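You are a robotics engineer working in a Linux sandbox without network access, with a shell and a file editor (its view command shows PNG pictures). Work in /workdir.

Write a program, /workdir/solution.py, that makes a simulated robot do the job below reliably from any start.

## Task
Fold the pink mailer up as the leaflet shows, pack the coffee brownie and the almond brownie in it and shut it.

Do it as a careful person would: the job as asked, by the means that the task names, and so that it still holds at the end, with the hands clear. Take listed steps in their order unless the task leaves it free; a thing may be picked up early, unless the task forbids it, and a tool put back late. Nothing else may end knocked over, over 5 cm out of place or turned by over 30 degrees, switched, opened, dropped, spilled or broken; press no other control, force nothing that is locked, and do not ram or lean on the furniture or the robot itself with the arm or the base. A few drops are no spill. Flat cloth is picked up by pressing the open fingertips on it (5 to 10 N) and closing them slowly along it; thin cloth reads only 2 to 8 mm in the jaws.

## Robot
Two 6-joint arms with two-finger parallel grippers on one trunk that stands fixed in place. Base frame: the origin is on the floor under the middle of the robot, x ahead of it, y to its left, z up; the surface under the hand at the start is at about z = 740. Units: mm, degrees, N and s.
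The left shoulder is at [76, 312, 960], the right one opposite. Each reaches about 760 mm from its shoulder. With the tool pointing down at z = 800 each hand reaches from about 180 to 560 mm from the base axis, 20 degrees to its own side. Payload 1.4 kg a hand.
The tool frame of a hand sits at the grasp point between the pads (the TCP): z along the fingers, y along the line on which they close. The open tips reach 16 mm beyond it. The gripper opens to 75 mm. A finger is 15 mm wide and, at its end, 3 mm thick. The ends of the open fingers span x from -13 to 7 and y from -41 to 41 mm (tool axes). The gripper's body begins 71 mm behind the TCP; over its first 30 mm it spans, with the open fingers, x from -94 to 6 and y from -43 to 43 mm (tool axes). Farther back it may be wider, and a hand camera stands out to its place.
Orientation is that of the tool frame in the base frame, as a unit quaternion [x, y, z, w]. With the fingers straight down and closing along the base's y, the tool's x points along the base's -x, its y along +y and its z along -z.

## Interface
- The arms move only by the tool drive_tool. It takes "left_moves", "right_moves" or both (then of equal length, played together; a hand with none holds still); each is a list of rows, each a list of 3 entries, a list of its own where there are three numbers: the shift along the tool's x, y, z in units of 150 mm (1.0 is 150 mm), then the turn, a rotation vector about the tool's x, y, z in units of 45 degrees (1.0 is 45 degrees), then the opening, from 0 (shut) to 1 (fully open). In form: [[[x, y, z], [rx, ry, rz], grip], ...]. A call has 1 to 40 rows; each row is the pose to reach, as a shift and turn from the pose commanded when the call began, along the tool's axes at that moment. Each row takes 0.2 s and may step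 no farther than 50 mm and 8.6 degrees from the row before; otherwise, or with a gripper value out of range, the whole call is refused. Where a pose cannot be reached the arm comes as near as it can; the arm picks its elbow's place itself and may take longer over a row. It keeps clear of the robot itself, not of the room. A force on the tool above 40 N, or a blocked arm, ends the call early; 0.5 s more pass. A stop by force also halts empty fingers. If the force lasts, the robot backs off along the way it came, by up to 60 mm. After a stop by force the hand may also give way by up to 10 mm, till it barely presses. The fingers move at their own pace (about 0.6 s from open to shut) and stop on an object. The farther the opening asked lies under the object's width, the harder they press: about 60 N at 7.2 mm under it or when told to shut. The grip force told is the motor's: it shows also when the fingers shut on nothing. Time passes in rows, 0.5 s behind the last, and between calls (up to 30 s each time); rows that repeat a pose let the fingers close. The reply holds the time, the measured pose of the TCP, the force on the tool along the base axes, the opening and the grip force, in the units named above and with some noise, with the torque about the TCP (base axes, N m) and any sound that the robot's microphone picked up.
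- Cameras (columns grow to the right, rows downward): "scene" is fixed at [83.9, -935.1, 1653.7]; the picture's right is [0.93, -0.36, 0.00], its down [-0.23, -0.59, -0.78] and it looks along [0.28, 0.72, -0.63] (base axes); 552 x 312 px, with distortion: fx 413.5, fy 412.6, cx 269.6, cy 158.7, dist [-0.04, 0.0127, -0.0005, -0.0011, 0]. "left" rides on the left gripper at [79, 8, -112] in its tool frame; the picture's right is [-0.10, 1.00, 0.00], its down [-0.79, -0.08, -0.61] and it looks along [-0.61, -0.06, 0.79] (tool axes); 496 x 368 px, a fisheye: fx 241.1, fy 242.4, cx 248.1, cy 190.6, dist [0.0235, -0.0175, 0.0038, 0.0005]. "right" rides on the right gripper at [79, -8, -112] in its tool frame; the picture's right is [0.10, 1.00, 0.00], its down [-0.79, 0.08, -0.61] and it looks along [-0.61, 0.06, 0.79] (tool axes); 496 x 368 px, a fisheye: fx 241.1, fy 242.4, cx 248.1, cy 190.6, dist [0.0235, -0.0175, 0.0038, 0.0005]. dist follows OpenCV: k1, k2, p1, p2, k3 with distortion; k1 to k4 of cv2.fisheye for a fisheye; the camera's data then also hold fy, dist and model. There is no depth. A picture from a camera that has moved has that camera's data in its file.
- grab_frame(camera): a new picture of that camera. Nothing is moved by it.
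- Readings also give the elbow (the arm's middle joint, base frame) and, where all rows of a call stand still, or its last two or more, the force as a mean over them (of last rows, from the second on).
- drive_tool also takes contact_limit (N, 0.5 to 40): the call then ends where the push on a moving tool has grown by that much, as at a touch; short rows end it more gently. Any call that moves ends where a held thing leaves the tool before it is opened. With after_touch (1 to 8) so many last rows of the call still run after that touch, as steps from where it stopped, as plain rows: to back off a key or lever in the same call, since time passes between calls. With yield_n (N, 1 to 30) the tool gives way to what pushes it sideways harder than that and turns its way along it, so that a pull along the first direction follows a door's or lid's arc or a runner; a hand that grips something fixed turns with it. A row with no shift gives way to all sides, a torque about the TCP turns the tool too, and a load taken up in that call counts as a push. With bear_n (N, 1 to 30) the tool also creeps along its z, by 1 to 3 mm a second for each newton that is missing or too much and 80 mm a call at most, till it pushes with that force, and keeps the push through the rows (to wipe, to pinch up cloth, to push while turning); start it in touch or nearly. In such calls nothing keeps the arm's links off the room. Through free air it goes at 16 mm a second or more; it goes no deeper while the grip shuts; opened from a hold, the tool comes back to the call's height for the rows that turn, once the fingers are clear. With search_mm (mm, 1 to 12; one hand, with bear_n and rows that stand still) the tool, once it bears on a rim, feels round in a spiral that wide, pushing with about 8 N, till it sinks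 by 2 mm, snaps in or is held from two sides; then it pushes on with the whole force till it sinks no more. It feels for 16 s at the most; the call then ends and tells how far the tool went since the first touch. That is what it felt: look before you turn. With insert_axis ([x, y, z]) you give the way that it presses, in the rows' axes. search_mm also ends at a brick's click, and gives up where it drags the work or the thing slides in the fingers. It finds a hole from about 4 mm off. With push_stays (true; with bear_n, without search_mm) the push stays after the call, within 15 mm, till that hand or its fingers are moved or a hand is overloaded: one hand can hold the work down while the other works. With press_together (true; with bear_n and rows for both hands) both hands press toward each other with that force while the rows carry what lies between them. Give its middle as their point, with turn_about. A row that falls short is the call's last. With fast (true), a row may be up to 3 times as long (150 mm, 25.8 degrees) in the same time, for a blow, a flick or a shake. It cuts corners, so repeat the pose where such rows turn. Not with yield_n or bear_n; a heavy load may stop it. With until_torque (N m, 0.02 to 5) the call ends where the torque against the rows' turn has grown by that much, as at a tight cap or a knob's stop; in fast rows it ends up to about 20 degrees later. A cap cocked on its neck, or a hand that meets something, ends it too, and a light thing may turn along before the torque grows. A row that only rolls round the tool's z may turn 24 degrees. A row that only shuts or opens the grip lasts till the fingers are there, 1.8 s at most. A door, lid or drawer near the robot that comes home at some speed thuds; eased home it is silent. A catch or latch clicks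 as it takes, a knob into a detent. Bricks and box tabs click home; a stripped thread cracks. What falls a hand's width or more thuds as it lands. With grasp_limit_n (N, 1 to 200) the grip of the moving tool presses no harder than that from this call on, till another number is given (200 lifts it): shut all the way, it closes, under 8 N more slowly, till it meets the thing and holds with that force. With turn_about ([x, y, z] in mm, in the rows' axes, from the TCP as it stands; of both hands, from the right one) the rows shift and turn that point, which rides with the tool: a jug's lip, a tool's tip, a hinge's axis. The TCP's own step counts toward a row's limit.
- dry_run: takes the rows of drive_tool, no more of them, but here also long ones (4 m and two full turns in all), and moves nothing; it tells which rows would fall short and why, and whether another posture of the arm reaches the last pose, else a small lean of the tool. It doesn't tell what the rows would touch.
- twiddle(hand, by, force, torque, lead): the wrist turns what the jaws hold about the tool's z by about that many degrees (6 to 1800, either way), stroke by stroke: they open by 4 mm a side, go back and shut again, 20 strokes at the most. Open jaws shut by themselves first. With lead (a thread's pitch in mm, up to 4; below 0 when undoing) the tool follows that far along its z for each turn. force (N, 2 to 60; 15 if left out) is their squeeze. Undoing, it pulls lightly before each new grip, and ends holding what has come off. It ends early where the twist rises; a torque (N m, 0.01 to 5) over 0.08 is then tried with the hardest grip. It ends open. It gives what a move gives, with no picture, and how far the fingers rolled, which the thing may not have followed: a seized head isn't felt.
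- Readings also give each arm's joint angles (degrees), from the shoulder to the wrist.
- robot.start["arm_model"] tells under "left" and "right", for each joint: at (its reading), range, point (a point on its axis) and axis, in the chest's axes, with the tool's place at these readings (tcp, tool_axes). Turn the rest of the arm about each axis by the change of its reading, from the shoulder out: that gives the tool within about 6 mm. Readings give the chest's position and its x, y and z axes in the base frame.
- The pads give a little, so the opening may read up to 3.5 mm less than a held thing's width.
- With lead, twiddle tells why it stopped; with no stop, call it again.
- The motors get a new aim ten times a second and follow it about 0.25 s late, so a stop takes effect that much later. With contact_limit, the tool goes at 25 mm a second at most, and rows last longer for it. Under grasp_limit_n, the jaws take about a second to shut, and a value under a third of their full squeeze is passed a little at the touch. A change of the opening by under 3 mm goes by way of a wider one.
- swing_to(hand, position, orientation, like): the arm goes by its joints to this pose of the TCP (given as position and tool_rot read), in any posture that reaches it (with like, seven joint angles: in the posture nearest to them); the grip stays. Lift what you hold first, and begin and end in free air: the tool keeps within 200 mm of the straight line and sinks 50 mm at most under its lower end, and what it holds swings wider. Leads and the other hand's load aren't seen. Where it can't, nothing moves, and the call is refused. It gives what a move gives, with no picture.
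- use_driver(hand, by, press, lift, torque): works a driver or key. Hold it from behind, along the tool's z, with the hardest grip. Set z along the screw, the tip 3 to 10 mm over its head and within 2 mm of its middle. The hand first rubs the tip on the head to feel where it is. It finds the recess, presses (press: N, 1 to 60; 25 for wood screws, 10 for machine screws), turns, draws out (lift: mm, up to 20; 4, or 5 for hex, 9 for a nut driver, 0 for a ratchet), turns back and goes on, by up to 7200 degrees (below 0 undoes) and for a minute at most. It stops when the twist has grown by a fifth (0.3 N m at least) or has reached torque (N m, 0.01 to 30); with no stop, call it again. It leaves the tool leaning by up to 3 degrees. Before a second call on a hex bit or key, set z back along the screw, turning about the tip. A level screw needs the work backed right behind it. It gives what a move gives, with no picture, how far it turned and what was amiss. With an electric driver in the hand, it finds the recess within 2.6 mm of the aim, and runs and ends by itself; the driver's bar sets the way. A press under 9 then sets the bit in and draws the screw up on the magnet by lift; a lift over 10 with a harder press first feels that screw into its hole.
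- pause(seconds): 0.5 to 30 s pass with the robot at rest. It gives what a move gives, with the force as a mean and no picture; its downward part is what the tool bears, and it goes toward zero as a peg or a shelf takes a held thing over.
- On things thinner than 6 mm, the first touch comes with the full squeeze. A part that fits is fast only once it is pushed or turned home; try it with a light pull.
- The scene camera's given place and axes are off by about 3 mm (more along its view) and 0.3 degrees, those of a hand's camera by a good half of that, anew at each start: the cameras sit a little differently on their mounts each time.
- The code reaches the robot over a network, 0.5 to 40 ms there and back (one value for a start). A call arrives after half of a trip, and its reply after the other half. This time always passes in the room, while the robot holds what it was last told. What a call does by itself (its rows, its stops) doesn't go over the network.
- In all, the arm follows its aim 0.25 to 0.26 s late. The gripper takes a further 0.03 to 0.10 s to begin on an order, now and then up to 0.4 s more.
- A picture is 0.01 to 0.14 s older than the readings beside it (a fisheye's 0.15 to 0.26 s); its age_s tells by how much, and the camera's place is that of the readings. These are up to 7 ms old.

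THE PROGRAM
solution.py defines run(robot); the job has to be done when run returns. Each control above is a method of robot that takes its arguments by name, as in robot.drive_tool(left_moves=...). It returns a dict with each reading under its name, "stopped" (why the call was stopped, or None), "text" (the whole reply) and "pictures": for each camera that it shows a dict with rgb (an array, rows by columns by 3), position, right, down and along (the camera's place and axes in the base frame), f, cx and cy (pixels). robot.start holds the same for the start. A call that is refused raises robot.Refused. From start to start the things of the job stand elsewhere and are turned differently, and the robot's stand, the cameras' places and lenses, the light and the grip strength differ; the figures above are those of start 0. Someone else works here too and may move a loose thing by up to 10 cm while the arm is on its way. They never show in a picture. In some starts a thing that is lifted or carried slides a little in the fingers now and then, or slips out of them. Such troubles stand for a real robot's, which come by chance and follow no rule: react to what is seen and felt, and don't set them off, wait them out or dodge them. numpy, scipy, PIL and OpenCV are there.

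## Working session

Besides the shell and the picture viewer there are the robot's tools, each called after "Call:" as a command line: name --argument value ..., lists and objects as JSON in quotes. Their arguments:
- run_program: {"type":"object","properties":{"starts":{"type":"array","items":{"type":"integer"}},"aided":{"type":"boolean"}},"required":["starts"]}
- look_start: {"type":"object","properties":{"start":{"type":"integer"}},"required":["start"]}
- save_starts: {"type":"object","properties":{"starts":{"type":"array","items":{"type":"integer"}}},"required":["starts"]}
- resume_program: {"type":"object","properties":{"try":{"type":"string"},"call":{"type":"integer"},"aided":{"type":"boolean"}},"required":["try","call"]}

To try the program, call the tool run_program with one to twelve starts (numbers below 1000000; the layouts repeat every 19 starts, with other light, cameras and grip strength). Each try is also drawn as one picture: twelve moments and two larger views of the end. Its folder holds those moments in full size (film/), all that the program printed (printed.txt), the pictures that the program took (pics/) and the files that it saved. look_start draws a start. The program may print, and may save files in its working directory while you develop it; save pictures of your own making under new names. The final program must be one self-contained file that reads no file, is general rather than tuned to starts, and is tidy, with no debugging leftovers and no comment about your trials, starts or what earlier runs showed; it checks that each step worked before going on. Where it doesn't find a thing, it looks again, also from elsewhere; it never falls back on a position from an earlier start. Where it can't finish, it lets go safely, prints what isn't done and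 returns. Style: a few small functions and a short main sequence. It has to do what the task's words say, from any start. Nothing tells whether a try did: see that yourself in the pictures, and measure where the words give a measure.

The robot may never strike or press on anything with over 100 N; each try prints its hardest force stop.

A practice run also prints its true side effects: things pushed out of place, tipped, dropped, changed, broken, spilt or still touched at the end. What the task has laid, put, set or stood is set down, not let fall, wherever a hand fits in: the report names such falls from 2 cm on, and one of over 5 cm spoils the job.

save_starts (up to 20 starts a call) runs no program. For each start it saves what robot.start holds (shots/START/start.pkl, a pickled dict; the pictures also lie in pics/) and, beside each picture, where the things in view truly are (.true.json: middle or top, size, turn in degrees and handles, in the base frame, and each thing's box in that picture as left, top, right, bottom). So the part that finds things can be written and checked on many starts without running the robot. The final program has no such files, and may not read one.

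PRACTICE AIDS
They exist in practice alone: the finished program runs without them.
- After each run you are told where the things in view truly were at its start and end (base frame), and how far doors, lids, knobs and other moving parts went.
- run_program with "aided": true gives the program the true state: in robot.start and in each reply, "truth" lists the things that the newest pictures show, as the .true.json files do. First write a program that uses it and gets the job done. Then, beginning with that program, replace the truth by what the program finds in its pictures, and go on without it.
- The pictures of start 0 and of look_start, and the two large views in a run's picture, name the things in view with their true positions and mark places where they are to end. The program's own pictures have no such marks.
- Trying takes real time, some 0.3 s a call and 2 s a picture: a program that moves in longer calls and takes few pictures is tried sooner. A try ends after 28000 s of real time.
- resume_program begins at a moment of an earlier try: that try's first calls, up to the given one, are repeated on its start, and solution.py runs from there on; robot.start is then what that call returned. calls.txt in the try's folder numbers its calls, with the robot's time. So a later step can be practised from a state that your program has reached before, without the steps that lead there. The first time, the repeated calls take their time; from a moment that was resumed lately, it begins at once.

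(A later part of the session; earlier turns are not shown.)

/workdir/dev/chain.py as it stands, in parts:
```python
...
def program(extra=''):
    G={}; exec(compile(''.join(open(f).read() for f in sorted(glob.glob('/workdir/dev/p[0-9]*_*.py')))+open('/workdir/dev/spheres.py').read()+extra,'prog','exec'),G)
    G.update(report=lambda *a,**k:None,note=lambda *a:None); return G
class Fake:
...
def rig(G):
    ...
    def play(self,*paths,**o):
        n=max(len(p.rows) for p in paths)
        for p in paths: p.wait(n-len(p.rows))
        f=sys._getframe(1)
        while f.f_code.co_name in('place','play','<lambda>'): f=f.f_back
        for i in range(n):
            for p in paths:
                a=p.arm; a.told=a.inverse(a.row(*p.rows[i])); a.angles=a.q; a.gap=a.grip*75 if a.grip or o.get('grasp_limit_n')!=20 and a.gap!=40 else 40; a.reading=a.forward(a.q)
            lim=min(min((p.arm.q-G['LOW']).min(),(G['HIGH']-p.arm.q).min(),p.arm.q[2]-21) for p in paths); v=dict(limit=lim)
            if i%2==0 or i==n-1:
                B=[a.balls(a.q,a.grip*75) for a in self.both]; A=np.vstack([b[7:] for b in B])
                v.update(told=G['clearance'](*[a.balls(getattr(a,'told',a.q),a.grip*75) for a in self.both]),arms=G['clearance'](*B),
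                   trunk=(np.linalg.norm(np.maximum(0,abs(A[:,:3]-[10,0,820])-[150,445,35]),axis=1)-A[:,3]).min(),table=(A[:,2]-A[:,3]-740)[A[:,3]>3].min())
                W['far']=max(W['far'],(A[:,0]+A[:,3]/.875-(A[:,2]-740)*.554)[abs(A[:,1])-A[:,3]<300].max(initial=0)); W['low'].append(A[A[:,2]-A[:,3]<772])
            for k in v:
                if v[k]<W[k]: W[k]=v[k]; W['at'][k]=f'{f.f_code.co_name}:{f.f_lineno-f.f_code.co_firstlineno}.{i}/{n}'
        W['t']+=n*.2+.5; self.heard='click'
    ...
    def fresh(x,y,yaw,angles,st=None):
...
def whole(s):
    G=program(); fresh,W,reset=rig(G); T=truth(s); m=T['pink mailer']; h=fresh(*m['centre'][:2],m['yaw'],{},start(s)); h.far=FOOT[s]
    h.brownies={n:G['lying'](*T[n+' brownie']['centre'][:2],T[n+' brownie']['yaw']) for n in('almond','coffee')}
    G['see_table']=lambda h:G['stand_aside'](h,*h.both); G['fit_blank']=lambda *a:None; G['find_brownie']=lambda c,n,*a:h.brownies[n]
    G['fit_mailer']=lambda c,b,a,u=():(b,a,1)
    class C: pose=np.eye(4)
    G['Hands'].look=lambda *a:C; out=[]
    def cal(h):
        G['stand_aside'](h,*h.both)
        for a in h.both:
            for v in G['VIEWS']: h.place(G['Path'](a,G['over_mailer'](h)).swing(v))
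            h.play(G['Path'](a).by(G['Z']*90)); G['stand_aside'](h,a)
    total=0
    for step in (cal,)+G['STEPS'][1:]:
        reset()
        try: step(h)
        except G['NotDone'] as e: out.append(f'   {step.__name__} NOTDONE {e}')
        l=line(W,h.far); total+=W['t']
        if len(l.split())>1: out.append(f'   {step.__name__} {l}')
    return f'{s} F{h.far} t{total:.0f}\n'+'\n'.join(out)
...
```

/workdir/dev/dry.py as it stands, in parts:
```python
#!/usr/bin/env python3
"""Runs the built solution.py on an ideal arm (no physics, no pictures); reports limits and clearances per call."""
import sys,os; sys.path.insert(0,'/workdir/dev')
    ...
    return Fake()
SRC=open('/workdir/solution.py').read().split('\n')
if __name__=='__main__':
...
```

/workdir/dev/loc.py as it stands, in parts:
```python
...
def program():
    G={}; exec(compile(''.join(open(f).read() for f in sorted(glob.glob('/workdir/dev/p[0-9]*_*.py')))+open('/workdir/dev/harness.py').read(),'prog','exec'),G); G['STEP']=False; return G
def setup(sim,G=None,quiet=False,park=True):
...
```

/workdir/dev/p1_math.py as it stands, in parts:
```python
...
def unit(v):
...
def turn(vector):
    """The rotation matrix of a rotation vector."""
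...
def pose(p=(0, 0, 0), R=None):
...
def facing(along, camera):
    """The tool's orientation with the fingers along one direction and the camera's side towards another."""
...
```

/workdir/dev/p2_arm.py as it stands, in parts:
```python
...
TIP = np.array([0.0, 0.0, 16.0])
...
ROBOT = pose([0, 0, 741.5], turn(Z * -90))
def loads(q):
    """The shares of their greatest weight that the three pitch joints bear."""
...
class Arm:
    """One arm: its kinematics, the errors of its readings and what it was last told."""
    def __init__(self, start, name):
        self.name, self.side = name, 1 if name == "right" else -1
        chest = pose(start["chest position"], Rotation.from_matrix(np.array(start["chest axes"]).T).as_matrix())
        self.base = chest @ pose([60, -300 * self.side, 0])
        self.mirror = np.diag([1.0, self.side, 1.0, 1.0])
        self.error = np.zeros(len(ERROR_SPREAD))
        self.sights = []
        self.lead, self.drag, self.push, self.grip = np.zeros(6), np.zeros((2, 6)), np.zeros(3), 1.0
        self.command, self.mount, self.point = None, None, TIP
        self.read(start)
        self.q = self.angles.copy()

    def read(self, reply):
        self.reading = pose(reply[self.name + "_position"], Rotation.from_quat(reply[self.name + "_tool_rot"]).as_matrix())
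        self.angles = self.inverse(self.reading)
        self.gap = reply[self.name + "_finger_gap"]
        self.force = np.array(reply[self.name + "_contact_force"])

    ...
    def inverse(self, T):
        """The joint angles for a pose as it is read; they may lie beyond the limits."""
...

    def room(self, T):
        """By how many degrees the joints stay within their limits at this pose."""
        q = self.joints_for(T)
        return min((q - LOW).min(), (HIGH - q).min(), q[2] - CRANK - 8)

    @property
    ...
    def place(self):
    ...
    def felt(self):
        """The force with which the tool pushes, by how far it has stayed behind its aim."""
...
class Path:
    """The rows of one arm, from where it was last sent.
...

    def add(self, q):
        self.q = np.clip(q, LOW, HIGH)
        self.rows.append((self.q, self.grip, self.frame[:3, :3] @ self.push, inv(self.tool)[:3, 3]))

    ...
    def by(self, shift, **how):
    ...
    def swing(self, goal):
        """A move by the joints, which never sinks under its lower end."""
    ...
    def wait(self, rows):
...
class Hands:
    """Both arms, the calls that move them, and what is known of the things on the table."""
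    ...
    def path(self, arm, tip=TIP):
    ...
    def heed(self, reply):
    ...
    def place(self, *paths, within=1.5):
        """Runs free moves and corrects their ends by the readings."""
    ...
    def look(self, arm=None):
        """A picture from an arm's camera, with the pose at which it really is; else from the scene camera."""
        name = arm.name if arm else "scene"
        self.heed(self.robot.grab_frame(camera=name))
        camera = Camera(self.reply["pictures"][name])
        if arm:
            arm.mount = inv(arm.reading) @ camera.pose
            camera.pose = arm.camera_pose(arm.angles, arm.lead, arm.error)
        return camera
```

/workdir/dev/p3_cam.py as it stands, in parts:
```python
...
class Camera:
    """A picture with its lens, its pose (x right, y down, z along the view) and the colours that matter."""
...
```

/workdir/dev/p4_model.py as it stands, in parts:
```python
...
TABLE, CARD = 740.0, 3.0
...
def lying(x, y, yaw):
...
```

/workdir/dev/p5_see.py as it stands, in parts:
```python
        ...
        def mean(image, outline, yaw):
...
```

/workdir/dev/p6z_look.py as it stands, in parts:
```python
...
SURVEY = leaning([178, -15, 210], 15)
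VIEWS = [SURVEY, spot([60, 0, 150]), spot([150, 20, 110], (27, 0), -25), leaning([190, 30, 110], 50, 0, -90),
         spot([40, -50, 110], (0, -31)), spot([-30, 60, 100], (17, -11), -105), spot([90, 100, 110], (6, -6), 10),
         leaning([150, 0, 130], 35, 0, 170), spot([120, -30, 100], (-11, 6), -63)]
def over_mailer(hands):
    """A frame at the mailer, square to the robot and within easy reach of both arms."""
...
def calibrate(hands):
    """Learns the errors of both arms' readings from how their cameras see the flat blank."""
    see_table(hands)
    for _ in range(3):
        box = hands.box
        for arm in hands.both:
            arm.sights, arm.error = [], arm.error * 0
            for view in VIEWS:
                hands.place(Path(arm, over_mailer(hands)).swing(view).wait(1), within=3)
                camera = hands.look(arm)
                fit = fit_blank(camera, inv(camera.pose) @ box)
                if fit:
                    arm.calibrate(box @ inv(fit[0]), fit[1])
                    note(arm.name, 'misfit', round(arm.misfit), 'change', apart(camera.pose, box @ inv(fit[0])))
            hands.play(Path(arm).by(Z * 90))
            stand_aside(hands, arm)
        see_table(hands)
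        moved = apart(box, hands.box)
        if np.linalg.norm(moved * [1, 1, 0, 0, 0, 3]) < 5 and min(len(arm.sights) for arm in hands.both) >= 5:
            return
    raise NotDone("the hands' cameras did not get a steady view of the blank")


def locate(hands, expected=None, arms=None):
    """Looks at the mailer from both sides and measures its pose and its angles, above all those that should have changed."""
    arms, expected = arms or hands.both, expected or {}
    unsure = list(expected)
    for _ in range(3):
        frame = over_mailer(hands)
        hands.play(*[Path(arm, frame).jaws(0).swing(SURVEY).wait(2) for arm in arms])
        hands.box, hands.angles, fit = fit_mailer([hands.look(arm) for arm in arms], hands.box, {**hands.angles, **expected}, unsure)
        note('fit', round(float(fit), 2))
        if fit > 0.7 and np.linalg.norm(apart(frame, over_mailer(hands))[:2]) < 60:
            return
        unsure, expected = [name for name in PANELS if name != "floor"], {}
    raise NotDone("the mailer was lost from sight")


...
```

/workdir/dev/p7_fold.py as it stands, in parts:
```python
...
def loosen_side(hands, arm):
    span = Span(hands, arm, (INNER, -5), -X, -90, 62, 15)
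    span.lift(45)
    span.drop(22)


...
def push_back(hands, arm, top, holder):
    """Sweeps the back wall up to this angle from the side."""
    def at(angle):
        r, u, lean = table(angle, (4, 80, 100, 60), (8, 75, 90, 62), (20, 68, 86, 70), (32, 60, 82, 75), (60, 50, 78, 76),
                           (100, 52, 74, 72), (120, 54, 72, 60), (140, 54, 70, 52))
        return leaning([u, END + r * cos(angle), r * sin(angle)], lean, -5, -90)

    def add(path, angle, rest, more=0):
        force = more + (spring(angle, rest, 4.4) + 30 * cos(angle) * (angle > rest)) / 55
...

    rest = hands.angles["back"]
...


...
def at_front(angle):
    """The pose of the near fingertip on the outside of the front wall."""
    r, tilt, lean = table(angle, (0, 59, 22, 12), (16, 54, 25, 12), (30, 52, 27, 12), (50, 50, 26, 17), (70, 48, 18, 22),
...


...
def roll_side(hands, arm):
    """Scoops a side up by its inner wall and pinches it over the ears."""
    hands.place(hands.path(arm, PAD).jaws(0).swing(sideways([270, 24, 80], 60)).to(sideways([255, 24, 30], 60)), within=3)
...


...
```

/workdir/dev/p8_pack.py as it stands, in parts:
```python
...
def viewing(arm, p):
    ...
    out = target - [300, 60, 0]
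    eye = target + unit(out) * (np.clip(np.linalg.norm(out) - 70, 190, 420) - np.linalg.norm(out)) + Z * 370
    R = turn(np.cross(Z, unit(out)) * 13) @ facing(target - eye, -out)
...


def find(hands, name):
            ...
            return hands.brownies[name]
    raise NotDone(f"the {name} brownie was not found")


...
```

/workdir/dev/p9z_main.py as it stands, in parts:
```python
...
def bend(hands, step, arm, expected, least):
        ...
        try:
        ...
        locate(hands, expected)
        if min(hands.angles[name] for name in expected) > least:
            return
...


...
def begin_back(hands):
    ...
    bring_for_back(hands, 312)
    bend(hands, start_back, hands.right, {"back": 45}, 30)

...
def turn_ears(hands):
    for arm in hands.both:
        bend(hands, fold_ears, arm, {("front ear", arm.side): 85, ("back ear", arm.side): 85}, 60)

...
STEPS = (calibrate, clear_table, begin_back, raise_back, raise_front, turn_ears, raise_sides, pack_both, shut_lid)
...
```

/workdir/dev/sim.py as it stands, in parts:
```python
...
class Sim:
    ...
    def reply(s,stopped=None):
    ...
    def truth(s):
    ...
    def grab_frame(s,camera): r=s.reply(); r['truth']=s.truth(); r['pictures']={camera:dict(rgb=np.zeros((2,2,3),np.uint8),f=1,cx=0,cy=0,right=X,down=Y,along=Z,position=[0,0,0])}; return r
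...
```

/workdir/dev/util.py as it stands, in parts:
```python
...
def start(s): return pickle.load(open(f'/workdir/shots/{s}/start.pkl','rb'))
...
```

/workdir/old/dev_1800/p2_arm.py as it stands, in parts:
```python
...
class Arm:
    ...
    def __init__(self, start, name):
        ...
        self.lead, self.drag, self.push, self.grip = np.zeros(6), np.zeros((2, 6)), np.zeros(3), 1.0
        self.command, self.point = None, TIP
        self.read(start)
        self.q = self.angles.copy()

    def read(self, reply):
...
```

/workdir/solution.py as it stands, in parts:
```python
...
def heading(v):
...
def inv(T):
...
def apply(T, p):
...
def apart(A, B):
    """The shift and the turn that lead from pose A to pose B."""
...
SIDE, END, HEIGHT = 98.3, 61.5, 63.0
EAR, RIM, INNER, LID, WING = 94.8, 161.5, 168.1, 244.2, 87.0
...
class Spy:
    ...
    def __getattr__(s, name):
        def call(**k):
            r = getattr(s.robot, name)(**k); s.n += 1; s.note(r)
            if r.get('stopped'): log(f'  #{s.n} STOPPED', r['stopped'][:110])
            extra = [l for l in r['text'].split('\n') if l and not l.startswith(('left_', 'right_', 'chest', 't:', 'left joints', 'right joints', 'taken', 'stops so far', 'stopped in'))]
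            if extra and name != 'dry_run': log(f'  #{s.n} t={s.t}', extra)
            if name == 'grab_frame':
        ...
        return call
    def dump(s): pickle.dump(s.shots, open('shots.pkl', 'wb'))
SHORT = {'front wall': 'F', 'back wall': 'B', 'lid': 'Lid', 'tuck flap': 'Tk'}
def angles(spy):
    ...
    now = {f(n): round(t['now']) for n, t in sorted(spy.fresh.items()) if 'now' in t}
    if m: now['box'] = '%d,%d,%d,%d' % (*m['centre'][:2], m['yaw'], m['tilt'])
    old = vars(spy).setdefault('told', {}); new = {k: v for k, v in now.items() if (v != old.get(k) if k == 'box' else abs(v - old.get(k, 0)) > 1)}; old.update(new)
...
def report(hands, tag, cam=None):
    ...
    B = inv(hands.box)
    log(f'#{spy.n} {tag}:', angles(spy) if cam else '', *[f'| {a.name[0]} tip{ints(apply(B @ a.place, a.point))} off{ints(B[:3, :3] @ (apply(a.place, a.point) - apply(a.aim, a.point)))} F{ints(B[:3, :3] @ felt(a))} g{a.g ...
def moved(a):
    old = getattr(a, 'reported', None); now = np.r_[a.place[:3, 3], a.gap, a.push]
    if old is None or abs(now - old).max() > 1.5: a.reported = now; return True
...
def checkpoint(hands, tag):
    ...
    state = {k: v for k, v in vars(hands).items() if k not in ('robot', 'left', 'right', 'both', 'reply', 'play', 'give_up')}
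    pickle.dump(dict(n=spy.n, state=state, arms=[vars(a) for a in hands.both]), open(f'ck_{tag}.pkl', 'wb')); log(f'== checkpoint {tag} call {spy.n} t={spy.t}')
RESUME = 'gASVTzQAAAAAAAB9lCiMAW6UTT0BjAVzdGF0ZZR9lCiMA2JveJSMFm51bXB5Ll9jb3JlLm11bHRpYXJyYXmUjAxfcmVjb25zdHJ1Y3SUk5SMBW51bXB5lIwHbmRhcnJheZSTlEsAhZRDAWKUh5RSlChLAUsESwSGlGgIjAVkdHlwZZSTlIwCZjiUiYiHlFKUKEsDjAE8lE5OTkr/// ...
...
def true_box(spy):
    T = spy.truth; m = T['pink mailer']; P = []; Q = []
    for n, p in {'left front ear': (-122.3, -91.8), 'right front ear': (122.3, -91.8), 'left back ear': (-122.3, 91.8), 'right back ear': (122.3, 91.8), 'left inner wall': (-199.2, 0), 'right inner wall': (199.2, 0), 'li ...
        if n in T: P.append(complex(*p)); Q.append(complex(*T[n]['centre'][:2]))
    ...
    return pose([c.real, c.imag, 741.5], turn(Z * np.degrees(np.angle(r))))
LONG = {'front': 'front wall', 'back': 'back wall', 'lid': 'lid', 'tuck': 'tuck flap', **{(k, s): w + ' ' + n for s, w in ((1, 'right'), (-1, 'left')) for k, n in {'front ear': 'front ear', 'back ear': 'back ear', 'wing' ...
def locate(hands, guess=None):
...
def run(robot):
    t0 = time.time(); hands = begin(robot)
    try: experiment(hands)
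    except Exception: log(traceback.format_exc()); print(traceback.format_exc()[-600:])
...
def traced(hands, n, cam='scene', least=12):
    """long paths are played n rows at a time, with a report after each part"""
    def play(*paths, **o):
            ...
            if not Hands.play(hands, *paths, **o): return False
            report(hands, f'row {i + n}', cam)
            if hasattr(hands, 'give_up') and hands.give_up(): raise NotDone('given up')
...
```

```bash
cd /workdir; cp dev/harness.py old/harness_1800.py; cat > dev/harness.py <<'EOF'
# ---- development harness
import pickle, time, base64, sys, os, traceback
np.set_printoptions(precision=1, suppress=True, linewidth=200)
LOGF = None
PICS = True        # report() takes a scene picture
SUPERVISE = True   # a wrong measure is replaced by the truth
def log(*a):
    global LOGF
    if LOGF is None: LOGF = open('log.txt', 'w')
    print(*a, file=LOGF, flush=True)
def note(*a): log('   .', *a)
class Spy:
    def __init__(s, robot, n=0):
        s.robot, s.start, s.Refused, s.n, s.truth, s.shots, s.hands, s.t, s.fits, s.when = robot, robot.start, robot.Refused, n, {}, [], None, 0, [], {}
        s.note(robot.start)
    def note(s, r, picture=True):
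        if picture:
            s.fresh = {t['name'].replace('pink mailer ', ''): t for t in r.get('truth') or []}
            s.truth.update(s.fresh); s.when.update(dict.fromkeys(s.fresh, s.n))
        s.t = r.get('t', s.t)
    def __getattr__(s, name):
        def call(**k):
            r = getattr(s.robot, name)(**k); s.n += 1; s.note(r, name == 'grab_frame')
            if r.get('stopped'): log(f'  #{s.n} STOPPED', r['stopped'][:110], '@', where())
            extra = [l for l in r['text'].split('\n') if l and not l.startswith(('left_', 'right_', 'chest', 't:', 'left joints', 'right joints', 'taken', 'stops so far', 'stopped in'))]
            if extra and name != 'dry_run': log(f'  #{s.n} t={s.t}', extra, '@', where())
            if name == 'grab_frame':
                p = r['pictures'][k['camera']]; arm = getattr(s.hands, k['camera'], None)
                s.shots.append(dict(n=s.n, cam=k['camera'], pic=p, truth=dict(s.fresh), tools={a.name: (a.place, a.gap) for a in s.hands.both}, box=s.hands.box, at=where()))
            return r
        return call
    def dump(s): pickle.dump(s.shots, open('shots.pkl', 'wb')); pickle.dump(s.fits, open('fits.pkl', 'wb'))
def where():
    f, out = sys._getframe(2), []
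    while f and f.f_code.co_name not in ('experiment', 'run'):
        if f.f_code.co_name not in ('send', 'play', 'place', 'look', '<lambda>', 'report', 'call', 'spied'): out.append(f'{f.f_code.co_name}:{f.f_lineno - f.f_code.co_firstlineno}')
        f = f.f_back
    return '<'.join(out[:3])
plain_look = Hands.look
def spied_look(self, arm=None):
    camera = plain_look(self, arm); self.robot.shots[-1]['pose'] = camera.pose; camera.n = self.robot.n
    return camera
spied_look.__code__ = spied_look.__code__.replace(co_name='look')
Hands.look = spied_look
LONG = {'front': 'front wall', 'back': 'back wall', 'lid': 'lid', 'tuck': 'tuck flap', **{(k, s): w + ' ' + n for s, w in ((1, 'right'), (-1, 'left')) for k, n in {'front ear': 'front ear', 'back ear': 'back ear', 'wing': 'lid wing', 'outer': 'outer wall', 'rim': 'wall top', 'inner': 'inner wall'}.items()}}
SHORT = {n: {'front': 'F', 'back': 'B', 'lid': 'Lid', 'tuck': 'Tk'}.get(n) or 'LR'[n[1] > 0] + {'front ear': 'fe', 'back ear': 'be', 'wing': 'w', 'outer': 'o', 'rim': 'r', 'inner': 'i'}[n[0]] for n in LONG}
def angles(spy):
    m = spy.fresh.get('pink mailer')
    now = {SHORT[n]: round(spy.fresh[l]['now']) for n, l in LONG.items() if 'now' in spy.fresh.get(l, {})}
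    if m: now['box'] = '%d,%d,%d,%d' % (*m['centre'][:2], m['yaw'], m['tilt'])
    for b in ('almond', 'coffee'):
        t = spy.fresh.get(b + ' brownie')
        if t: now[b[:3]] = '%d,%d,%d,%d' % (*np.round(np.array(t['centre']) / 2) * 2, t['yaw'])
    old = vars(spy).setdefault('told', {}); new = {k: v for k, v in now.items() if (v != old.get(k) if isinstance(v, str) else abs(v - old.get(k, 0)) > 1)}; old.update(new)
    return ' '.join(f'{k}={v}' for k, v in new.items())
def report(hands, tag, cam=None):
    spy = hands.robot
    if cam and PICS: hands.look()
    B = inv(hands.box)
    log(f'#{spy.n} {tag}:', angles(spy) if cam else '', *[f'| {a.name[0]} tip{ints(apply(B @ a.place, a.point))} off{ints(B[:3, :3] @ (apply(a.place, a.point) - apply(a.aim, a.point)))} F{ints(B[:3, :3] @ a.felt())} g{a.gap:.0f}' for a in hands.both if a.place[2, 3] < 930 and moved(a)])
def moved(a):
    old = getattr(a, 'reported', None); now = np.r_[a.place[:3, 3], a.gap, a.push]
    if old is None or abs(now - old).max() > 1.5: a.reported = now; return True
def ints(v): return '(' + ','.join(str(int(round(x))) for x in v) + ')'
def true_state(spy, since):
    T = {k: v for k, v in spy.truth.items() if spy.when[k] >= since}; Q, A = [], []
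    for n, p, a in [('front wall', -1j * END, -1), ('back wall', 1j * END, 1), ('right outer wall', SIDE, -1j), ('left outer wall', -SIDE, 1j)]:
        if n in T: Q.append((complex(*T[n]['pivot'][:2]), p)); A.append(complex(*T[n]['axis'][:2]) / a)
    if 'pink mailer' in T: Q.append((complex(*T['pink mailer']['centre'][:2]), 0)); A.append(np.exp(1j * np.radians(T['pink mailer']['yaw'])))
    if not Q: return None, {}
    r = np.mean(A); r /= abs(r); c = np.mean([q - r * p for q, p in Q])
    return lying(c.real, c.imag, np.degrees(np.angle(r))), {n: T[l]['now'] for n, l in LONG.items() if l in T}
plain_fit = fit_mailer
def fit_mailer(cameras, box, angles_, unsure=()):
    t0 = time.process_time(); out = plain_fit(cameras, box, angles_, unsure); spy = SPY; t0 = time.process_time() - t0
    B, A = true_state(spy, cameras[0].n); spy.fits.append(dict(ns=[c.n for c in cameras], box=box, angles=dict(angles_), unsure=list(unsure), out=out, true=(B, A)))
    if B is None:
        log(f'#{spy.n} fit {out[2]:.2f} at {ints([*out[0][:2, 3], heading(out[0][:, 0])])}', ' '.join(f'{SHORT[n]}={a:.0f}' for n, a in out[1].items() if n in SHORT and a)); return out
    d = apart(np.eye(4), inv(B) @ out[0])
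    log(f'#{spy.n} fit {out[2]:.2f} {t0:.1f}s true{ints([*B[:2, 3], heading(B[:, 0])])} err({d[0]:.1f},{d[1]:.1f},{d[5]:.1f})', ' '.join(f'{SHORT[n]}={a:.0f}' + (f'[{out[1][n]:.0f}]' if abs(out[1][n] - a) > 3 else '') for n, a in A.items() if abs(a) > 3 or abs(out[1][n]) > 3))
    if SUPERVISE and cameras[0].fisheye and (np.hypot(*d[:2]) > 5 or abs(d[5]) > 2.5 or out[2] < 0.7 or any(abs(out[1][n] - A[n]) > 12 for n in A if n in unsure)):
        log('   SUPERVISED'); return B, {**out[1], **{n: a for n, a in A.items() if abs(a) > 3}}, 1
    return out
plain_brownie = find_brownie
def find_brownie(camera, name, *a, **k):
    out = plain_brownie(camera, name, *a, **k); t = SPY.fresh.get(name + ' brownie')
    if t or out is not None:
        true = t and np.r_[t['centre'][:2], t['yaw']]; got = None if out is None else np.r_[out[:2, 3], heading(out[:, 0])]
        log(f'#{SPY.n} {name} true {ints([*t["centre"], t["yaw"], t["tilt"]]) if t else None}', 'not found' if out is None else f'err {np.r_[(got - true)[:2], (got[2] - true[2] + 90) % 180 - 90]}' if t else f'got {got}')
    return out
def checkpoint(hands, tag):
    spy = hands.robot
    state = {k: v for k, v in vars(hands).items() if k not in ('robot', 'left', 'right', 'both', 'reply', 'play', 'give_up')}
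    pickle.dump(dict(n=spy.n, t=spy.t, tag=tag, state=state, arms=[vars(a) for a in hands.both]), open(f'ck_{tag}.pkl', 'wb')); log(f'== checkpoint {tag} call {spy.n} t={spy.t}')
RESUME = []
def begin(robot):
    global SPY
    cks = [pickle.loads(base64.b64decode(r)) for r in RESUME]
    ck = min(cks, key=lambda c: abs(c['t'] - robot.start['t']) / 20 + sum(np.linalg.norm(a['reading'][:3, 3] - robot.start[a['name'] + '_position']) for a in c['arms'])) if cks and robot.start['t'] > 1 else None
    SPY = spy = Spy(robot, ck['n'] if ck else 0)
    if not ck:
        hands = Hands(spy)
    else:
        hands = Hands.__new__(Hands); hands.robot = spy; vars(hands).update(ck['state'])
        hands.both = hands.left, hands.right = Arm.__new__(Arm), Arm.__new__(Arm)
        for a, v in zip(hands.both, ck['arms']): vars(a).update(v)
    spy.hands = hands; spy.tag = ck and ck['tag']
    return hands
def steps(hands, last=None):
    names = [s.__name__ for s in STEPS]
    for step in STEPS[names.index(hands.robot.tag) if hands.robot.tag else 0:]:
        checkpoint(hands, step.__name__); step(hands)
        if step.__name__ == last: break
    checkpoint(hands, 'end')
def run(robot):
    t0 = time.time(); hands = begin(robot)
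    try: experiment(hands)
    except Exception as e:
        log('FAILED', repr(e), '@', '<'.join(f'{f.name}:{f.lineno}' for f in traceback.extract_tb(e.__traceback__)[:1:-1])); print(repr(e)[:200])
    hands.robot.dump(); log('wall', round(time.time() - t0), 'sim', hands.robot.t)
def traced(hands, n, cam='scene', least=12):
    """long paths are played n rows at a time, with a report after each part"""
    def play(*paths, **o):
        count = max(len(p.rows) for p in paths)
        if count < least or not any(r[2].any() and r[2][2] > -12 for p in paths for r in p.rows): return Hands.play(hands, *paths, **o)
        rows = [p.wait(count - len(p.rows)).rows for p in paths]
        for i in range(0, count, n):
            for p, r in zip(paths, rows): p.rows = r[i:i + n]
            Hands.play(hands, *paths, **o); report(hands, f'row {i + n}', cam)
    if n: hands.play = play
    else: vars(hands).pop('play', None)
EOF
cat > dev/mk.py <<'EOF'
#!/usr/bin/env python3
"""mk.py experiment [run:checkpoint ...]: builds solution.py for a development run"""
import sys,glob,base64,pickle
src=''.join(open(f).read() for f in sorted(glob.glob('/workdir/dev/p[0-9]*_*.py')))+open('/workdir/dev/harness.py').read()+open(f'/workdir/dev/{sys.argv[1]}.py').read()
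R=[]
for a in sys.argv[2:]:
    run,tag=a.split(':'); f=glob.glob(f'/workdir/runs/{run}*/ck_{tag}.pkl')[0]; b=open(f,'rb').read()
    R.append(base64.b64encode(b).decode()); print('resume',f.split('/')[-2],'call',pickle.loads(b)['n'])
src=src.replace('RESUME = []','RESUME = %r'%R)
compile(src,'solution.py','exec'); open('/workdir/solution.py','w').write(src)
EOF
cat > dev/all.py <<'EOF'
def experiment(hands):
    steps(hands)
EOF
python3 - <<'EOF'
import re
def sub(f,a,b):
    s=open(f).read(); assert s.count(a)==1,(f,a,s.count(a)); open(f,'w').write(s.replace(a,b))
sub('dev/p2_arm.py','''    def add(self, q):
''','''    def room(self, T):
        return self.arm.room(self.frame @ T @ self.tool)

    def add(self, q):
''')
sub('dev/p6z_look.py','''            for view in VIEWS:
                hands.place(Path(arm, over_mailer(hands)).swing(view).wait(1), within=3)
''','''            for view in [view for view in VIEWS if Path(arm, over_mailer(hands)).room(view) > 2]:
                hands.place(Path(arm, over_mailer(hands)).swing(view).wait(1), within=3)
''')
sub('dev/p6z_look.py','''            hands.play(Path(arm).by(Z * 90))
''','''            hands.play(Path(arm, over_mailer(hands)).swing(SURVEY))
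''')
sub('dev/p8_pack.py','190, 420)','190, 385)')
sub('dev/p7_fold.py','(INNER, -5)','(INNER, -14)')
sub('dev/chain.py',"for v in G['VIEWS']: h.place(G['Path'](a,G['over_mailer'](h)).swing(v))\n            h.play(G['Path'](a).by(G['Z']*90))","for v in [v for v in G['VIEWS'] if G['Path'](a,G['over_mailer'](h)).room(v)>2]: h.place(G['Path'](a,G['over_mailer'](h)).swing(v))\n            h.play(G['Path'](a,G['over_mailer'](h)).swing(G['SURVEY']))")
sub('dev/p9z_main.py','''{"back": 45}, 30)''','''{"back": 45, "lid": -5}, 30)''')
sub('dev/p9z_main.py','''        if min(hands.angles[name] for name in expected) > least:''','''        if min(hands.angles[name] for name, angle in expected.items() if angle > least) > least:''')
sub('dev/p6z_look.py','''    unsure = list(expected)
''','''    unsure = [name for name in expected if expected[name] > 0]
''')
EOF
time python3 dev/chain.py 0 1 2 3 4 5 6 7 8 9 10 11 12 13 14 15 16 17 18
```

```text
0 F698 t650
   clear_table t57 limit=-7@find:8.25/29
   pack_both t72 limit=-7@pack:13.7/8
1 F770 t662
   clear_table t52 limit=-7@find:8.25/29
   pack_both t76 limit=-7@pack:13.7/8
2 F704 t627
   clear_table t38 limit=-7@find:8.27/33
   pack_both t75 limit=-7@pack:13.7/8
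3 F654 t654
   clear_table t46 limit=0@find:8.17/20
   pack_both t72 limit=-7@pack:13.7/8
4 F716 t637
   clear_table t49 limit=-7@find:8.24/30
   pack_both t72 limit=-7@pack:13.7/8
5 F769 t660
   clear_table t54 limit=-7@find:8.29/32
   pack_both t76 limit=-7@pack:13.7/8
6 F822 t641
   clear_table t53 limit=-7@find:8.27/30
   pack_both t72 limit=-7@pack:13.7/8
7 F642 t655
   clear_table t51 limit=-7@find:8.27/33
   pack_both t72 limit=-7@pack:13.7/8
8 F752 t627
   clear_table t50 limit=-7@find:8.22/26
   pack_both t76 limit=-7@pack:13.7/8
9 F592 t657
   clear_table t30 limit=0@find:8.21/25
   begin_back t80 trunk=-4@slide:6.4/9
   turn_ears t76 far+-1 
   pack_both t76 limit=-7@pack:13.7/8
10 F675 t646
   clear_table t50 limit=-7@find:8.29/34
   pack_both t72 limit=-7@pack:13.7/8
11 F708 t649
   clear_table t53 limit=-7@find:8.26/32
   pack_both t76 limit=-7@pack:13.7/8
12 F613 t662
   clear_table t50 limit=0@find:8.4/7
   pack_both t72 limit=-7@pack:13.7/8
13 F722 t611
   clear_table t30 limit=0@find:8.19/22
   pack_both t79 limit=-7@pack:13.7/8
14 F768 t631
   clear_table t36 limit=-7@find:8.28/33
   pack_both t76 limit=-7@pack:13.7/8
15 F708 t645
   clear_table t52 limit=-7@find:8.25/31
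   pack_both t72 limit=-7@pack:13.7/8
16 F817 t629
   clear_table t55 limit=-7@find:8.20/25
   pack_both t74 limit=-7@pack:13.7/8
17 F700 t646
   clear_table t55 limit=-7@find:8.26/32
   pack_both t72 limit=-7@pack:13.7/8
18 F610 t666
   clear_table t48 limit=0@find:8.18/22
   pack_both t72 limit=-7@pack:13.7/8
real	0m53.856s
user	1m42.426s
sys	0m0.160s
```

```bash
cd /workdir; cat > /tmp/a.py <<'EOF'
import sys; sys.path.insert(0,'/workdir/dev')
from chain import *
G=program(); globals().update({k:v for k,v in G.items() if not k.startswith('__')})
a=Arm(start(17),'right')
def viewing(arm, p, top=385,h=370,lo=190,back=70):
    target = apply(inv(ROBOT), [p[0], p[1], TABLE]) * [arm.side, 1, 1]
    out = target - [300, 60, 0]
    eye = target + unit(out) * (np.clip(np.linalg.norm(out) - back, lo, top) - np.linalg.norm(out)) + Z * h
    R = turn(np.cross(Z, unit(out)) * 13) @ facing(target - eye, -out)
    return pose(eye - R @ [80, 0, -134], R)
for k in (dict(),dict(top=330,h=350,lo=170),dict(top=320,h=340,lo=170)):
    print(k)
    for y in (0,-150,-300,-450):
        print(y,[ (round(Path(a).room(viewing(a,(x,y),**k))),round(viewing(a,(x,y),**k)[2,3])) for x in (200,300,385,435,480,550,620,700)])
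EOF
python3 /tmp/a.py
```

```text
{}
0 [(-1, 232), (-11, 232), (-23, 232), (-19, 237), (-16, 245), (-10, 259), (-8, 273), (-8, 288)]
-150 [(0, 222), (3, 232), (-5, 232), (-25, 232), (-22, 232), (-16, 244), (-10, 260), (-8, 278)]
-300 [(-5, 214), (3, 228), (0, 232), (-9, 232), (-24, 232), (-18, 239), (-12, 255), (-8, 274)]
-450 [(0, 222), (3, 232), (-5, 232), (-25, 232), (-22, 232), (-16, 244), (-10, 260), (-8, 278)]
{'top': 330, 'h': 350, 'lo': 170}
0 [(4, 213), (-5, 212), (-3, 222), (3, 231), (8, 240), (16, 255), (23, 269), (30, 283)]
-150 [(7, 206), (8, 213), (1, 212), (-9, 213), (-2, 223), (8, 239), (17, 256), (25, 273)]
-300 [(2, 196), (10, 213), (5, 213), (-3, 212), (-6, 217), (4, 234), (14, 251), (23, 270)]
-450 [(7, 206), (8, 213), (1, 212), (-9, 213), (-2, 223), (8, 239), (17, 256), (25, 273)]
{'top': 320, 'h': 340, 'lo': 170}
0 [(7, 203), (-2, 203), (5, 215), (10, 225), (15, 234), (22, 249), (29, 263), (35, 277)]
-150 [(10, 196), (11, 203), (3, 203), (-1, 206), (5, 216), (14, 233), (23, 250), (31, 267)]
-300 [(4, 186), (13, 203), (7, 203), (0, 203), (1, 210), (11, 227), (20, 245), (29, 264)]
-450 [(10, 196), (11, 203), (3, 203), (-1, 206), (5, 216), (14, 233), (23, 250), (31, 267)]
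```

```bash
cd /workdir; sed -i 's/np.clip(np.linalg.norm(out) - 70, 190, 385) - np.linalg.norm(out)) + Z \* 370/np.clip(np.linalg.norm(out) - 110, 170, 320) - np.linalg.norm(out)) + Z * 340/' dev/p8_pack.py; grep -n "eye =" dev/p8_pack.py; python3 dev/chain.py 17 14 | head; python3 dev/mk.py all
```

```text
7:    eye = target + unit(out) * (np.clip(np.linalg.norm(out) - 110, 170, 320) - np.linalg.norm(out)) + Z * 340
17 F700 t644
   pack_both t71 limit=-7@pack:13.7/8
14 F768 t628
   pack_both t76 limit=-7@pack:13.7/8
```

Call:
run_program --starts '[17,14,9]' --aided true

```text
start 17: the program ran to its end; ended at 6 s after 5 calls; force stops 0; side effects: none; picture: runs/046_start17/film.png
truly, at the start (base frame, mm): pink mailer middle [384.0, -31.0, 741.0], turned -90.0 degrees; coffee brownie middle [540.0, 257.0, 750.0], turned 69.0 degrees; pink mailer inside top [388.0, -31.0, 743.0], turned -90.0 degrees; almond brownie middle [364.0, -406.0, 750.0], turned -140.0 degrees; pink mailer right front ear middle [293.0, -154.0, 741.0], turned to -0.0 degrees (shut 90.0, open 0.0); pink mailer right outer wall middle [385.0, -161.0, 741.0], turned to 0.0 degrees (shut 90.0, open 0.0); pink mailer right wall top middle [385.0, -196.0, 741.0], turned to 0.0 degrees (shut 90.0, open 0.0); pink mailer right inner wall middle [385.0, -231.0, 741.0], turned to 0.0 degrees (shut 90.0, open 0.0); pink mailer front wall middle [291.0, -32.0, 741.0], turned to 0.0 degrees (shut 90.0, open 0.0); pink mailer right back ear middle [476.0, -153.0, 741.0], turned to 0.0 degrees (shut 90.0, open 0.0); pink mailer back wall middle [477.0, -31.0, 741.0], turned to -0.0 degrees (shut 90.0, open 0.0); pink mailer left front ear middle [291.0, 90.0, 741.0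], turned to -0.0 degrees (shut 90.0, open 0.0); pink mailer left outer wall middle [383.0, 99.0, 741.0], turned to 0.0 degrees (shut 90.0, open 0.0); pink mailer right lid wing middle [570.0, -141.0, 741.0], turned to 0.0 degrees (shut 90.0, open 0.0); pink mailer left inner wall middle [382.0, 168.0, 741.0], turned to 0.0 degrees (shut 90.0, open 0.0); pink mailer lid middle [568.0, -30.0, 741.0], turned to -0.0 degrees (shut 90.0, open 0.0)
truly, at the end (base frame, mm): pink mailer middle [384.0, -31.0, 741.0], turned -90.0 degrees; coffee brownie middle [540.0, 257.0, 750.0], turned 69.0 degrees; pink mailer inside top [388.0, -31.0, 743.0], turned -90.0 degrees; almond brownie middle [364.0, -406.0, 750.0], turned -140.0 degrees
truly, parts that move: pink mailer right front ear turns from 90 (shut) to 0 (open) degrees: -0 at the start, -0 to -0 on the way, -0 at the end; pink mailer right outer wall turns from 90 (shut) to 0 (open) degrees: 0 at the start, 0 to 0 on the way, 0 at the end; pink mailer right wall top turns from 90 (shut) to 0 (open) degrees: 0 at the start, 0 to 0 on the way, 0 at the end; pink mailer right inner wall turns from 90 (shut) to 0 (open) degrees: 0 at the start, 0 to 0 on the way, 0 at the end; pink mailer front wall turns from 90 (shut) to 0 (open) degrees: 0 at the start, 0 to 0 on the way, 0 at the end; pink mailer right back ear turns from 90 (shut) to 0 (open) degrees: 0 at the start, 0 to 0 on the way, 0 at the end; pink mailer back wall turns from 90 (shut) to 0 (open) degrees: -0 at the start, -0 to -0 on the way, -0 at the end; pink mailer left front ear turns from 90 (shut) to 0 (open) degrees: -0 at the start, -0 to -0 on the way, -0 at the end
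KeyError('left_position')

start 14: the program ran to its end; ended at 6 s after 5 calls; force stops 0; side effects: none; picture: runs/046_start14/film.png
truly, at the start (base frame, mm): pink mailer middle [475.0, 228.0, 741.0], turned 143.0 degrees; coffee brownie middle [444.0, 541.0, 750.0], turned 91.0 degrees; pink mailer inside top [472.0, 224.0, 743.0], turned 143.0 degrees; almond brownie middle [480.0, -241.0, 750.0], turned 124.0 degrees; pink mailer right inner wall middle [316.0, 348.0, 741.0], turned to 0.0 degrees (shut 90.0, open 0.0); pink mailer right wall top middle [343.0, 327.0, 741.0], turned to 0.0 degrees (shut 90.0, open 0.0); pink mailer right outer wall middle [371.0, 306.0, 741.0], turned to 0.0 degrees (shut 90.0, open 0.0); pink mailer right back ear middle [322.0, 228.0, 741.0], turned to 0.0 degrees (shut 90.0, open 0.0); pink mailer right front ear middle [433.0, 375.0, 741.0], turned to -0.0 degrees (shut 90.0, open 0.0); pink mailer right lid wing middle [275.0, 146.0, 741.0], turned to 0.0 degrees (shut 90.0, open 0.0); pink mailer back wall middle [419.0, 153.0, 741.0], turned to -0.0 degrees (shut 90.0, open 0.0); pink mailer front wall middle [531.0, 301.0, 741.0], turned to 0.0 degrees (shut 90.0, open 0.0); pink mailer lid middle [363.0, 80.0, 741.0], turned to 0.0 degrees (shut 90.0, open 0.0); pink mailer tuck flap middle [310.0, 11.0, 741.0], turned to -0.0 degrees (shut 90.0, open 0.0); pink mailer left outer wall middle [578.0, 149.0, 741.0], turned to 0.0 degrees (shut 90.0, open 0.0); pink mailer left back ear middle [517.0, 81.0, 741.0], turned to 0.0 degrees (shut 90.0, open 0.0)
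truly, at the end (base frame, mm): pink mailer middle [475.0, 228.0, 741.0], turned 143.0 degrees; coffee brownie middle [444.0, 541.0, 750.0], turned 91.0 degrees; pink mailer inside top [472.0, 224.0, 743.0], turned 143.0 degrees; almond brownie middle [480.0, -241.0, 750.0], turned 124.0 degrees; pink mailer right inner wall middle [316.0, 348.0, 741.0], turned to 0.0 degrees (shut 90.0, open 0.0)
truly, parts that move: pink mailer right inner wall turns from 90 (shut) to 0 (open) degrees: 0 at the start, 0 to 0 on the way, 0 at the end; pink mailer right wall top turns from 90 (shut) to 0 (open) degrees: 0 at the start, 0 to 0 on the way, 0 at the end; pink mailer right outer wall turns from 90 (shut) to 0 (open) degrees: 0 at the start, 0 to 0 on the way, 0 at the end; pink mailer right back ear turns from 90 (shut) to 0 (open) degrees: 0 at the start, 0 to 0 on the way, 0 at the end; pink mailer right front ear turns from 90 (shut) to 0 (open) degrees: -0 at the start, -0 to -0 on the way, -0 at the end; pink mailer right lid wing turns from 90 (shut) to 0 (open) degrees: 0 at the start, 0 to 0 on the way, 0 at the end; pink mailer back wall turns from 90 (shut) to 0 (open) degrees: -0 at the start, -0 to -0 on the way, -0 at the end; pink mailer front wall turns from 90 (shut) to 0 (open) degrees: 0 at the start, 0 to 0 on the way, 0 at the end
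KeyError('left_position')

start 9: the program ran to its end; ended at 8 s after 5 calls; force stops 0; side effects: none; picture: runs/046_start9/film.png
truly, at the start (base frame, mm): pink mailer middle [249.0, 32.0, 741.0], turned -97.0 degrees; coffee brownie middle [300.0, 433.0, 750.0], turned 175.0 degrees; pink mailer inside top [253.0, 32.0, 743.0], turned -97.0 degrees; almond brownie middle [431.0, -300.0, 750.0], turned 26.0 degrees; pink mailer left back ear middle [354.0, 143.0, 741.0], turned to 0.0 degrees (shut 90.0, open 0.0); pink mailer left inner wall middle [272.0, 230.0, 741.0], turned to 0.0 degrees (shut 90.0, open 0.0); pink mailer left wall top middle [268.0, 196.0, 741.0], turned to 0.0 degrees (shut 90.0, open 0.0); pink mailer left outer wall middle [264.0, 162.0, 741.0], turned to 0.0 degrees (shut 90.0, open 0.0); pink mailer right outer wall middle [234.0, -97.0, 741.0], turned to 0.0 degrees (shut 90.0, open 0.0); pink mailer right back ear middle [326.0, -100.0, 741.0], turned to 0.0 degrees (shut 90.0, open 0.0); pink mailer right wall top middle [230.0, -131.0, 741.0], turned to 0.0 degrees (shut 90.0, open 0.0); pink mailer back wall middle [342.0, 22.0, 741.0], turned to -0.0 degrees (shut 90.0, open 0.0); pink mailer right inner wall middle [226.0, -165.0, 741.0], turned to 0.0 degrees (shut 90.0, open 0.0); pink mailer left lid wing middle [446.0, 121.0, 741.0], turned to 0.0 degrees (shut 90.0, open 0.0); pink mailer right front ear middle [144.0, -79.0, 741.0], turned to -0.0 degrees (shut 90.0, open 0.0); pink mailer front wall middle [157.0, 43.0, 741.0], turned to 0.0 degrees (shut 90.0, open 0.0)
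truly, at the end (base frame, mm): pink mailer middle [249.0, 32.0, 741.0], turned -97.0 degrees; coffee brownie middle [300.0, 433.0, 750.0], turned 175.0 degrees; pink mailer inside top [253.0, 32.0, 743.0], turned -97.0 degrees; almond brownie middle [431.0, -300.0, 750.0], turned 26.0 degrees
truly, parts that move: pink mailer left back ear turns from 90 (shut) to 0 (open) degrees: 0 at the start, 0 to 0 on the way, 0 at the end; pink mailer left inner wall turns from 90 (shut) to 0 (open) degrees: 0 at the start, 0 to 0 on the way, 0 at the end; pink mailer left wall top turns from 90 (shut) to 0 (open) degrees: 0 at the start, 0 to 0 on the way, 0 at the end; pink mailer left outer wall turns from 90 (shut) to 0 (open) degrees: 0 at the start, 0 to 0 on the way, 0 at the end; pink mailer right outer wall turns from 90 (shut) to 0 (open) degrees: 0 at the start, 0 to 0 on the way, 0 at the end; pink mailer right back ear turns from 90 (shut) to 0 (open) degrees: 0 at the start, 0 to 0 on the way, 0 at the end; pink mailer right wall top turns from 90 (shut) to 0 (open) degrees: 0 at the start, 0 to 0 on the way, 0 at the end; pink mailer back wall turns from 90 (shut) to 0 (open) degrees: -0 at the start, -0 to -0 on the way, -0 at the end
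KeyError('left_position')
```

```bash
cd /workdir; cat > dev/sub.py <<'EOF'
def sub(f,a,b):
    f='/workdir/dev/'+f; s=open(f).read(); assert s.count(a)==1,(f,a,s.count(a)); open(f,'w').write(s.replace(a,b))
EOF
cd dev; python3 - <<'EOF'
from sub import sub
sub('p2_arm.py','''        self.command, self.mount, self.point = None, None, TIP
        self.read(start)
        self.q = self.angles.copy()
''','''        self.command, self.point = None, TIP
        self.read(start)
        self.q, self.mount = self.angles, inv(self.reading) @ Camera(start["pictures"][name]).pose
''')
sub('p2_arm.py','''        self.heed(self.robot.grab_frame(camera=name))
        camera = Camera(self.reply["pictures"][name])
        if arm:
            arm.mount = inv(arm.reading) @ camera.pose
''','''        camera = Camera(self.robot.grab_frame(camera=name)["pictures"][name])
        if arm:
            arm.angles = arm.inverse(camera.pose @ inv(arm.mount))
''')
from util import *
s=start(17); print(s.keys()); print({k:v for k,v in s['pictures']['left'].items() if k!='rgb'}); print(s['left_tool_rot'],s['left_position'])
EOF
cd ..; python3 dev/mk.py all; cat runs/046_start17/log.txt; cat runs/046_start17/calls.txt | cut -c1-200
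```

```text
dict_keys(['stopped', 'text', 't', 'left_position', 'left_tool_rot', 'left_contact_force', 'left_moment', 'left_finger_gap', 'left_grasp_force', 'left_joint angles', 'left_elbow', 'right_position', 'right_tool_rot', 'right_contact_force', 'right_moment', 'right_finger_gap', 'right_grasp_force', 'right_joint angles', 'right_elbow', 'chest position', 'chest axes', 'pictures', 'arm_model'])
{'position': array([ 268. ,  493.7, 1063.6]), 'right': array([0.1, 1. , 0. ]), 'down': array([ 0.8, -0.1,  0.6]), 'along': array([ 0.6, -0. , -0.8]), 'f': 241.1, 'cx': 248.1, 'cy': 190.6, 'fy': 242.4, 'dist': array([ 0., -0.,  0.,  0.]), 'model': 'fisheye', 'age_s': 0.228}
[-0.006, 1.0, 0.009, 0.002] [347.4, 489.3, 951.7]
== checkpoint calibrate call 0 t=0.0
FAILED KeyError('left_position') @ read:137<heed:328<look:396<look:1468<see_table:784<calibrate:796<steps:1539
wall 8 sim 6.4
1 0.8 s swing_to
2 1.5 s swing_to
3 5.7 s drive_tool
4 6.4 s drive_tool
5 6.5 s grab_frame
```

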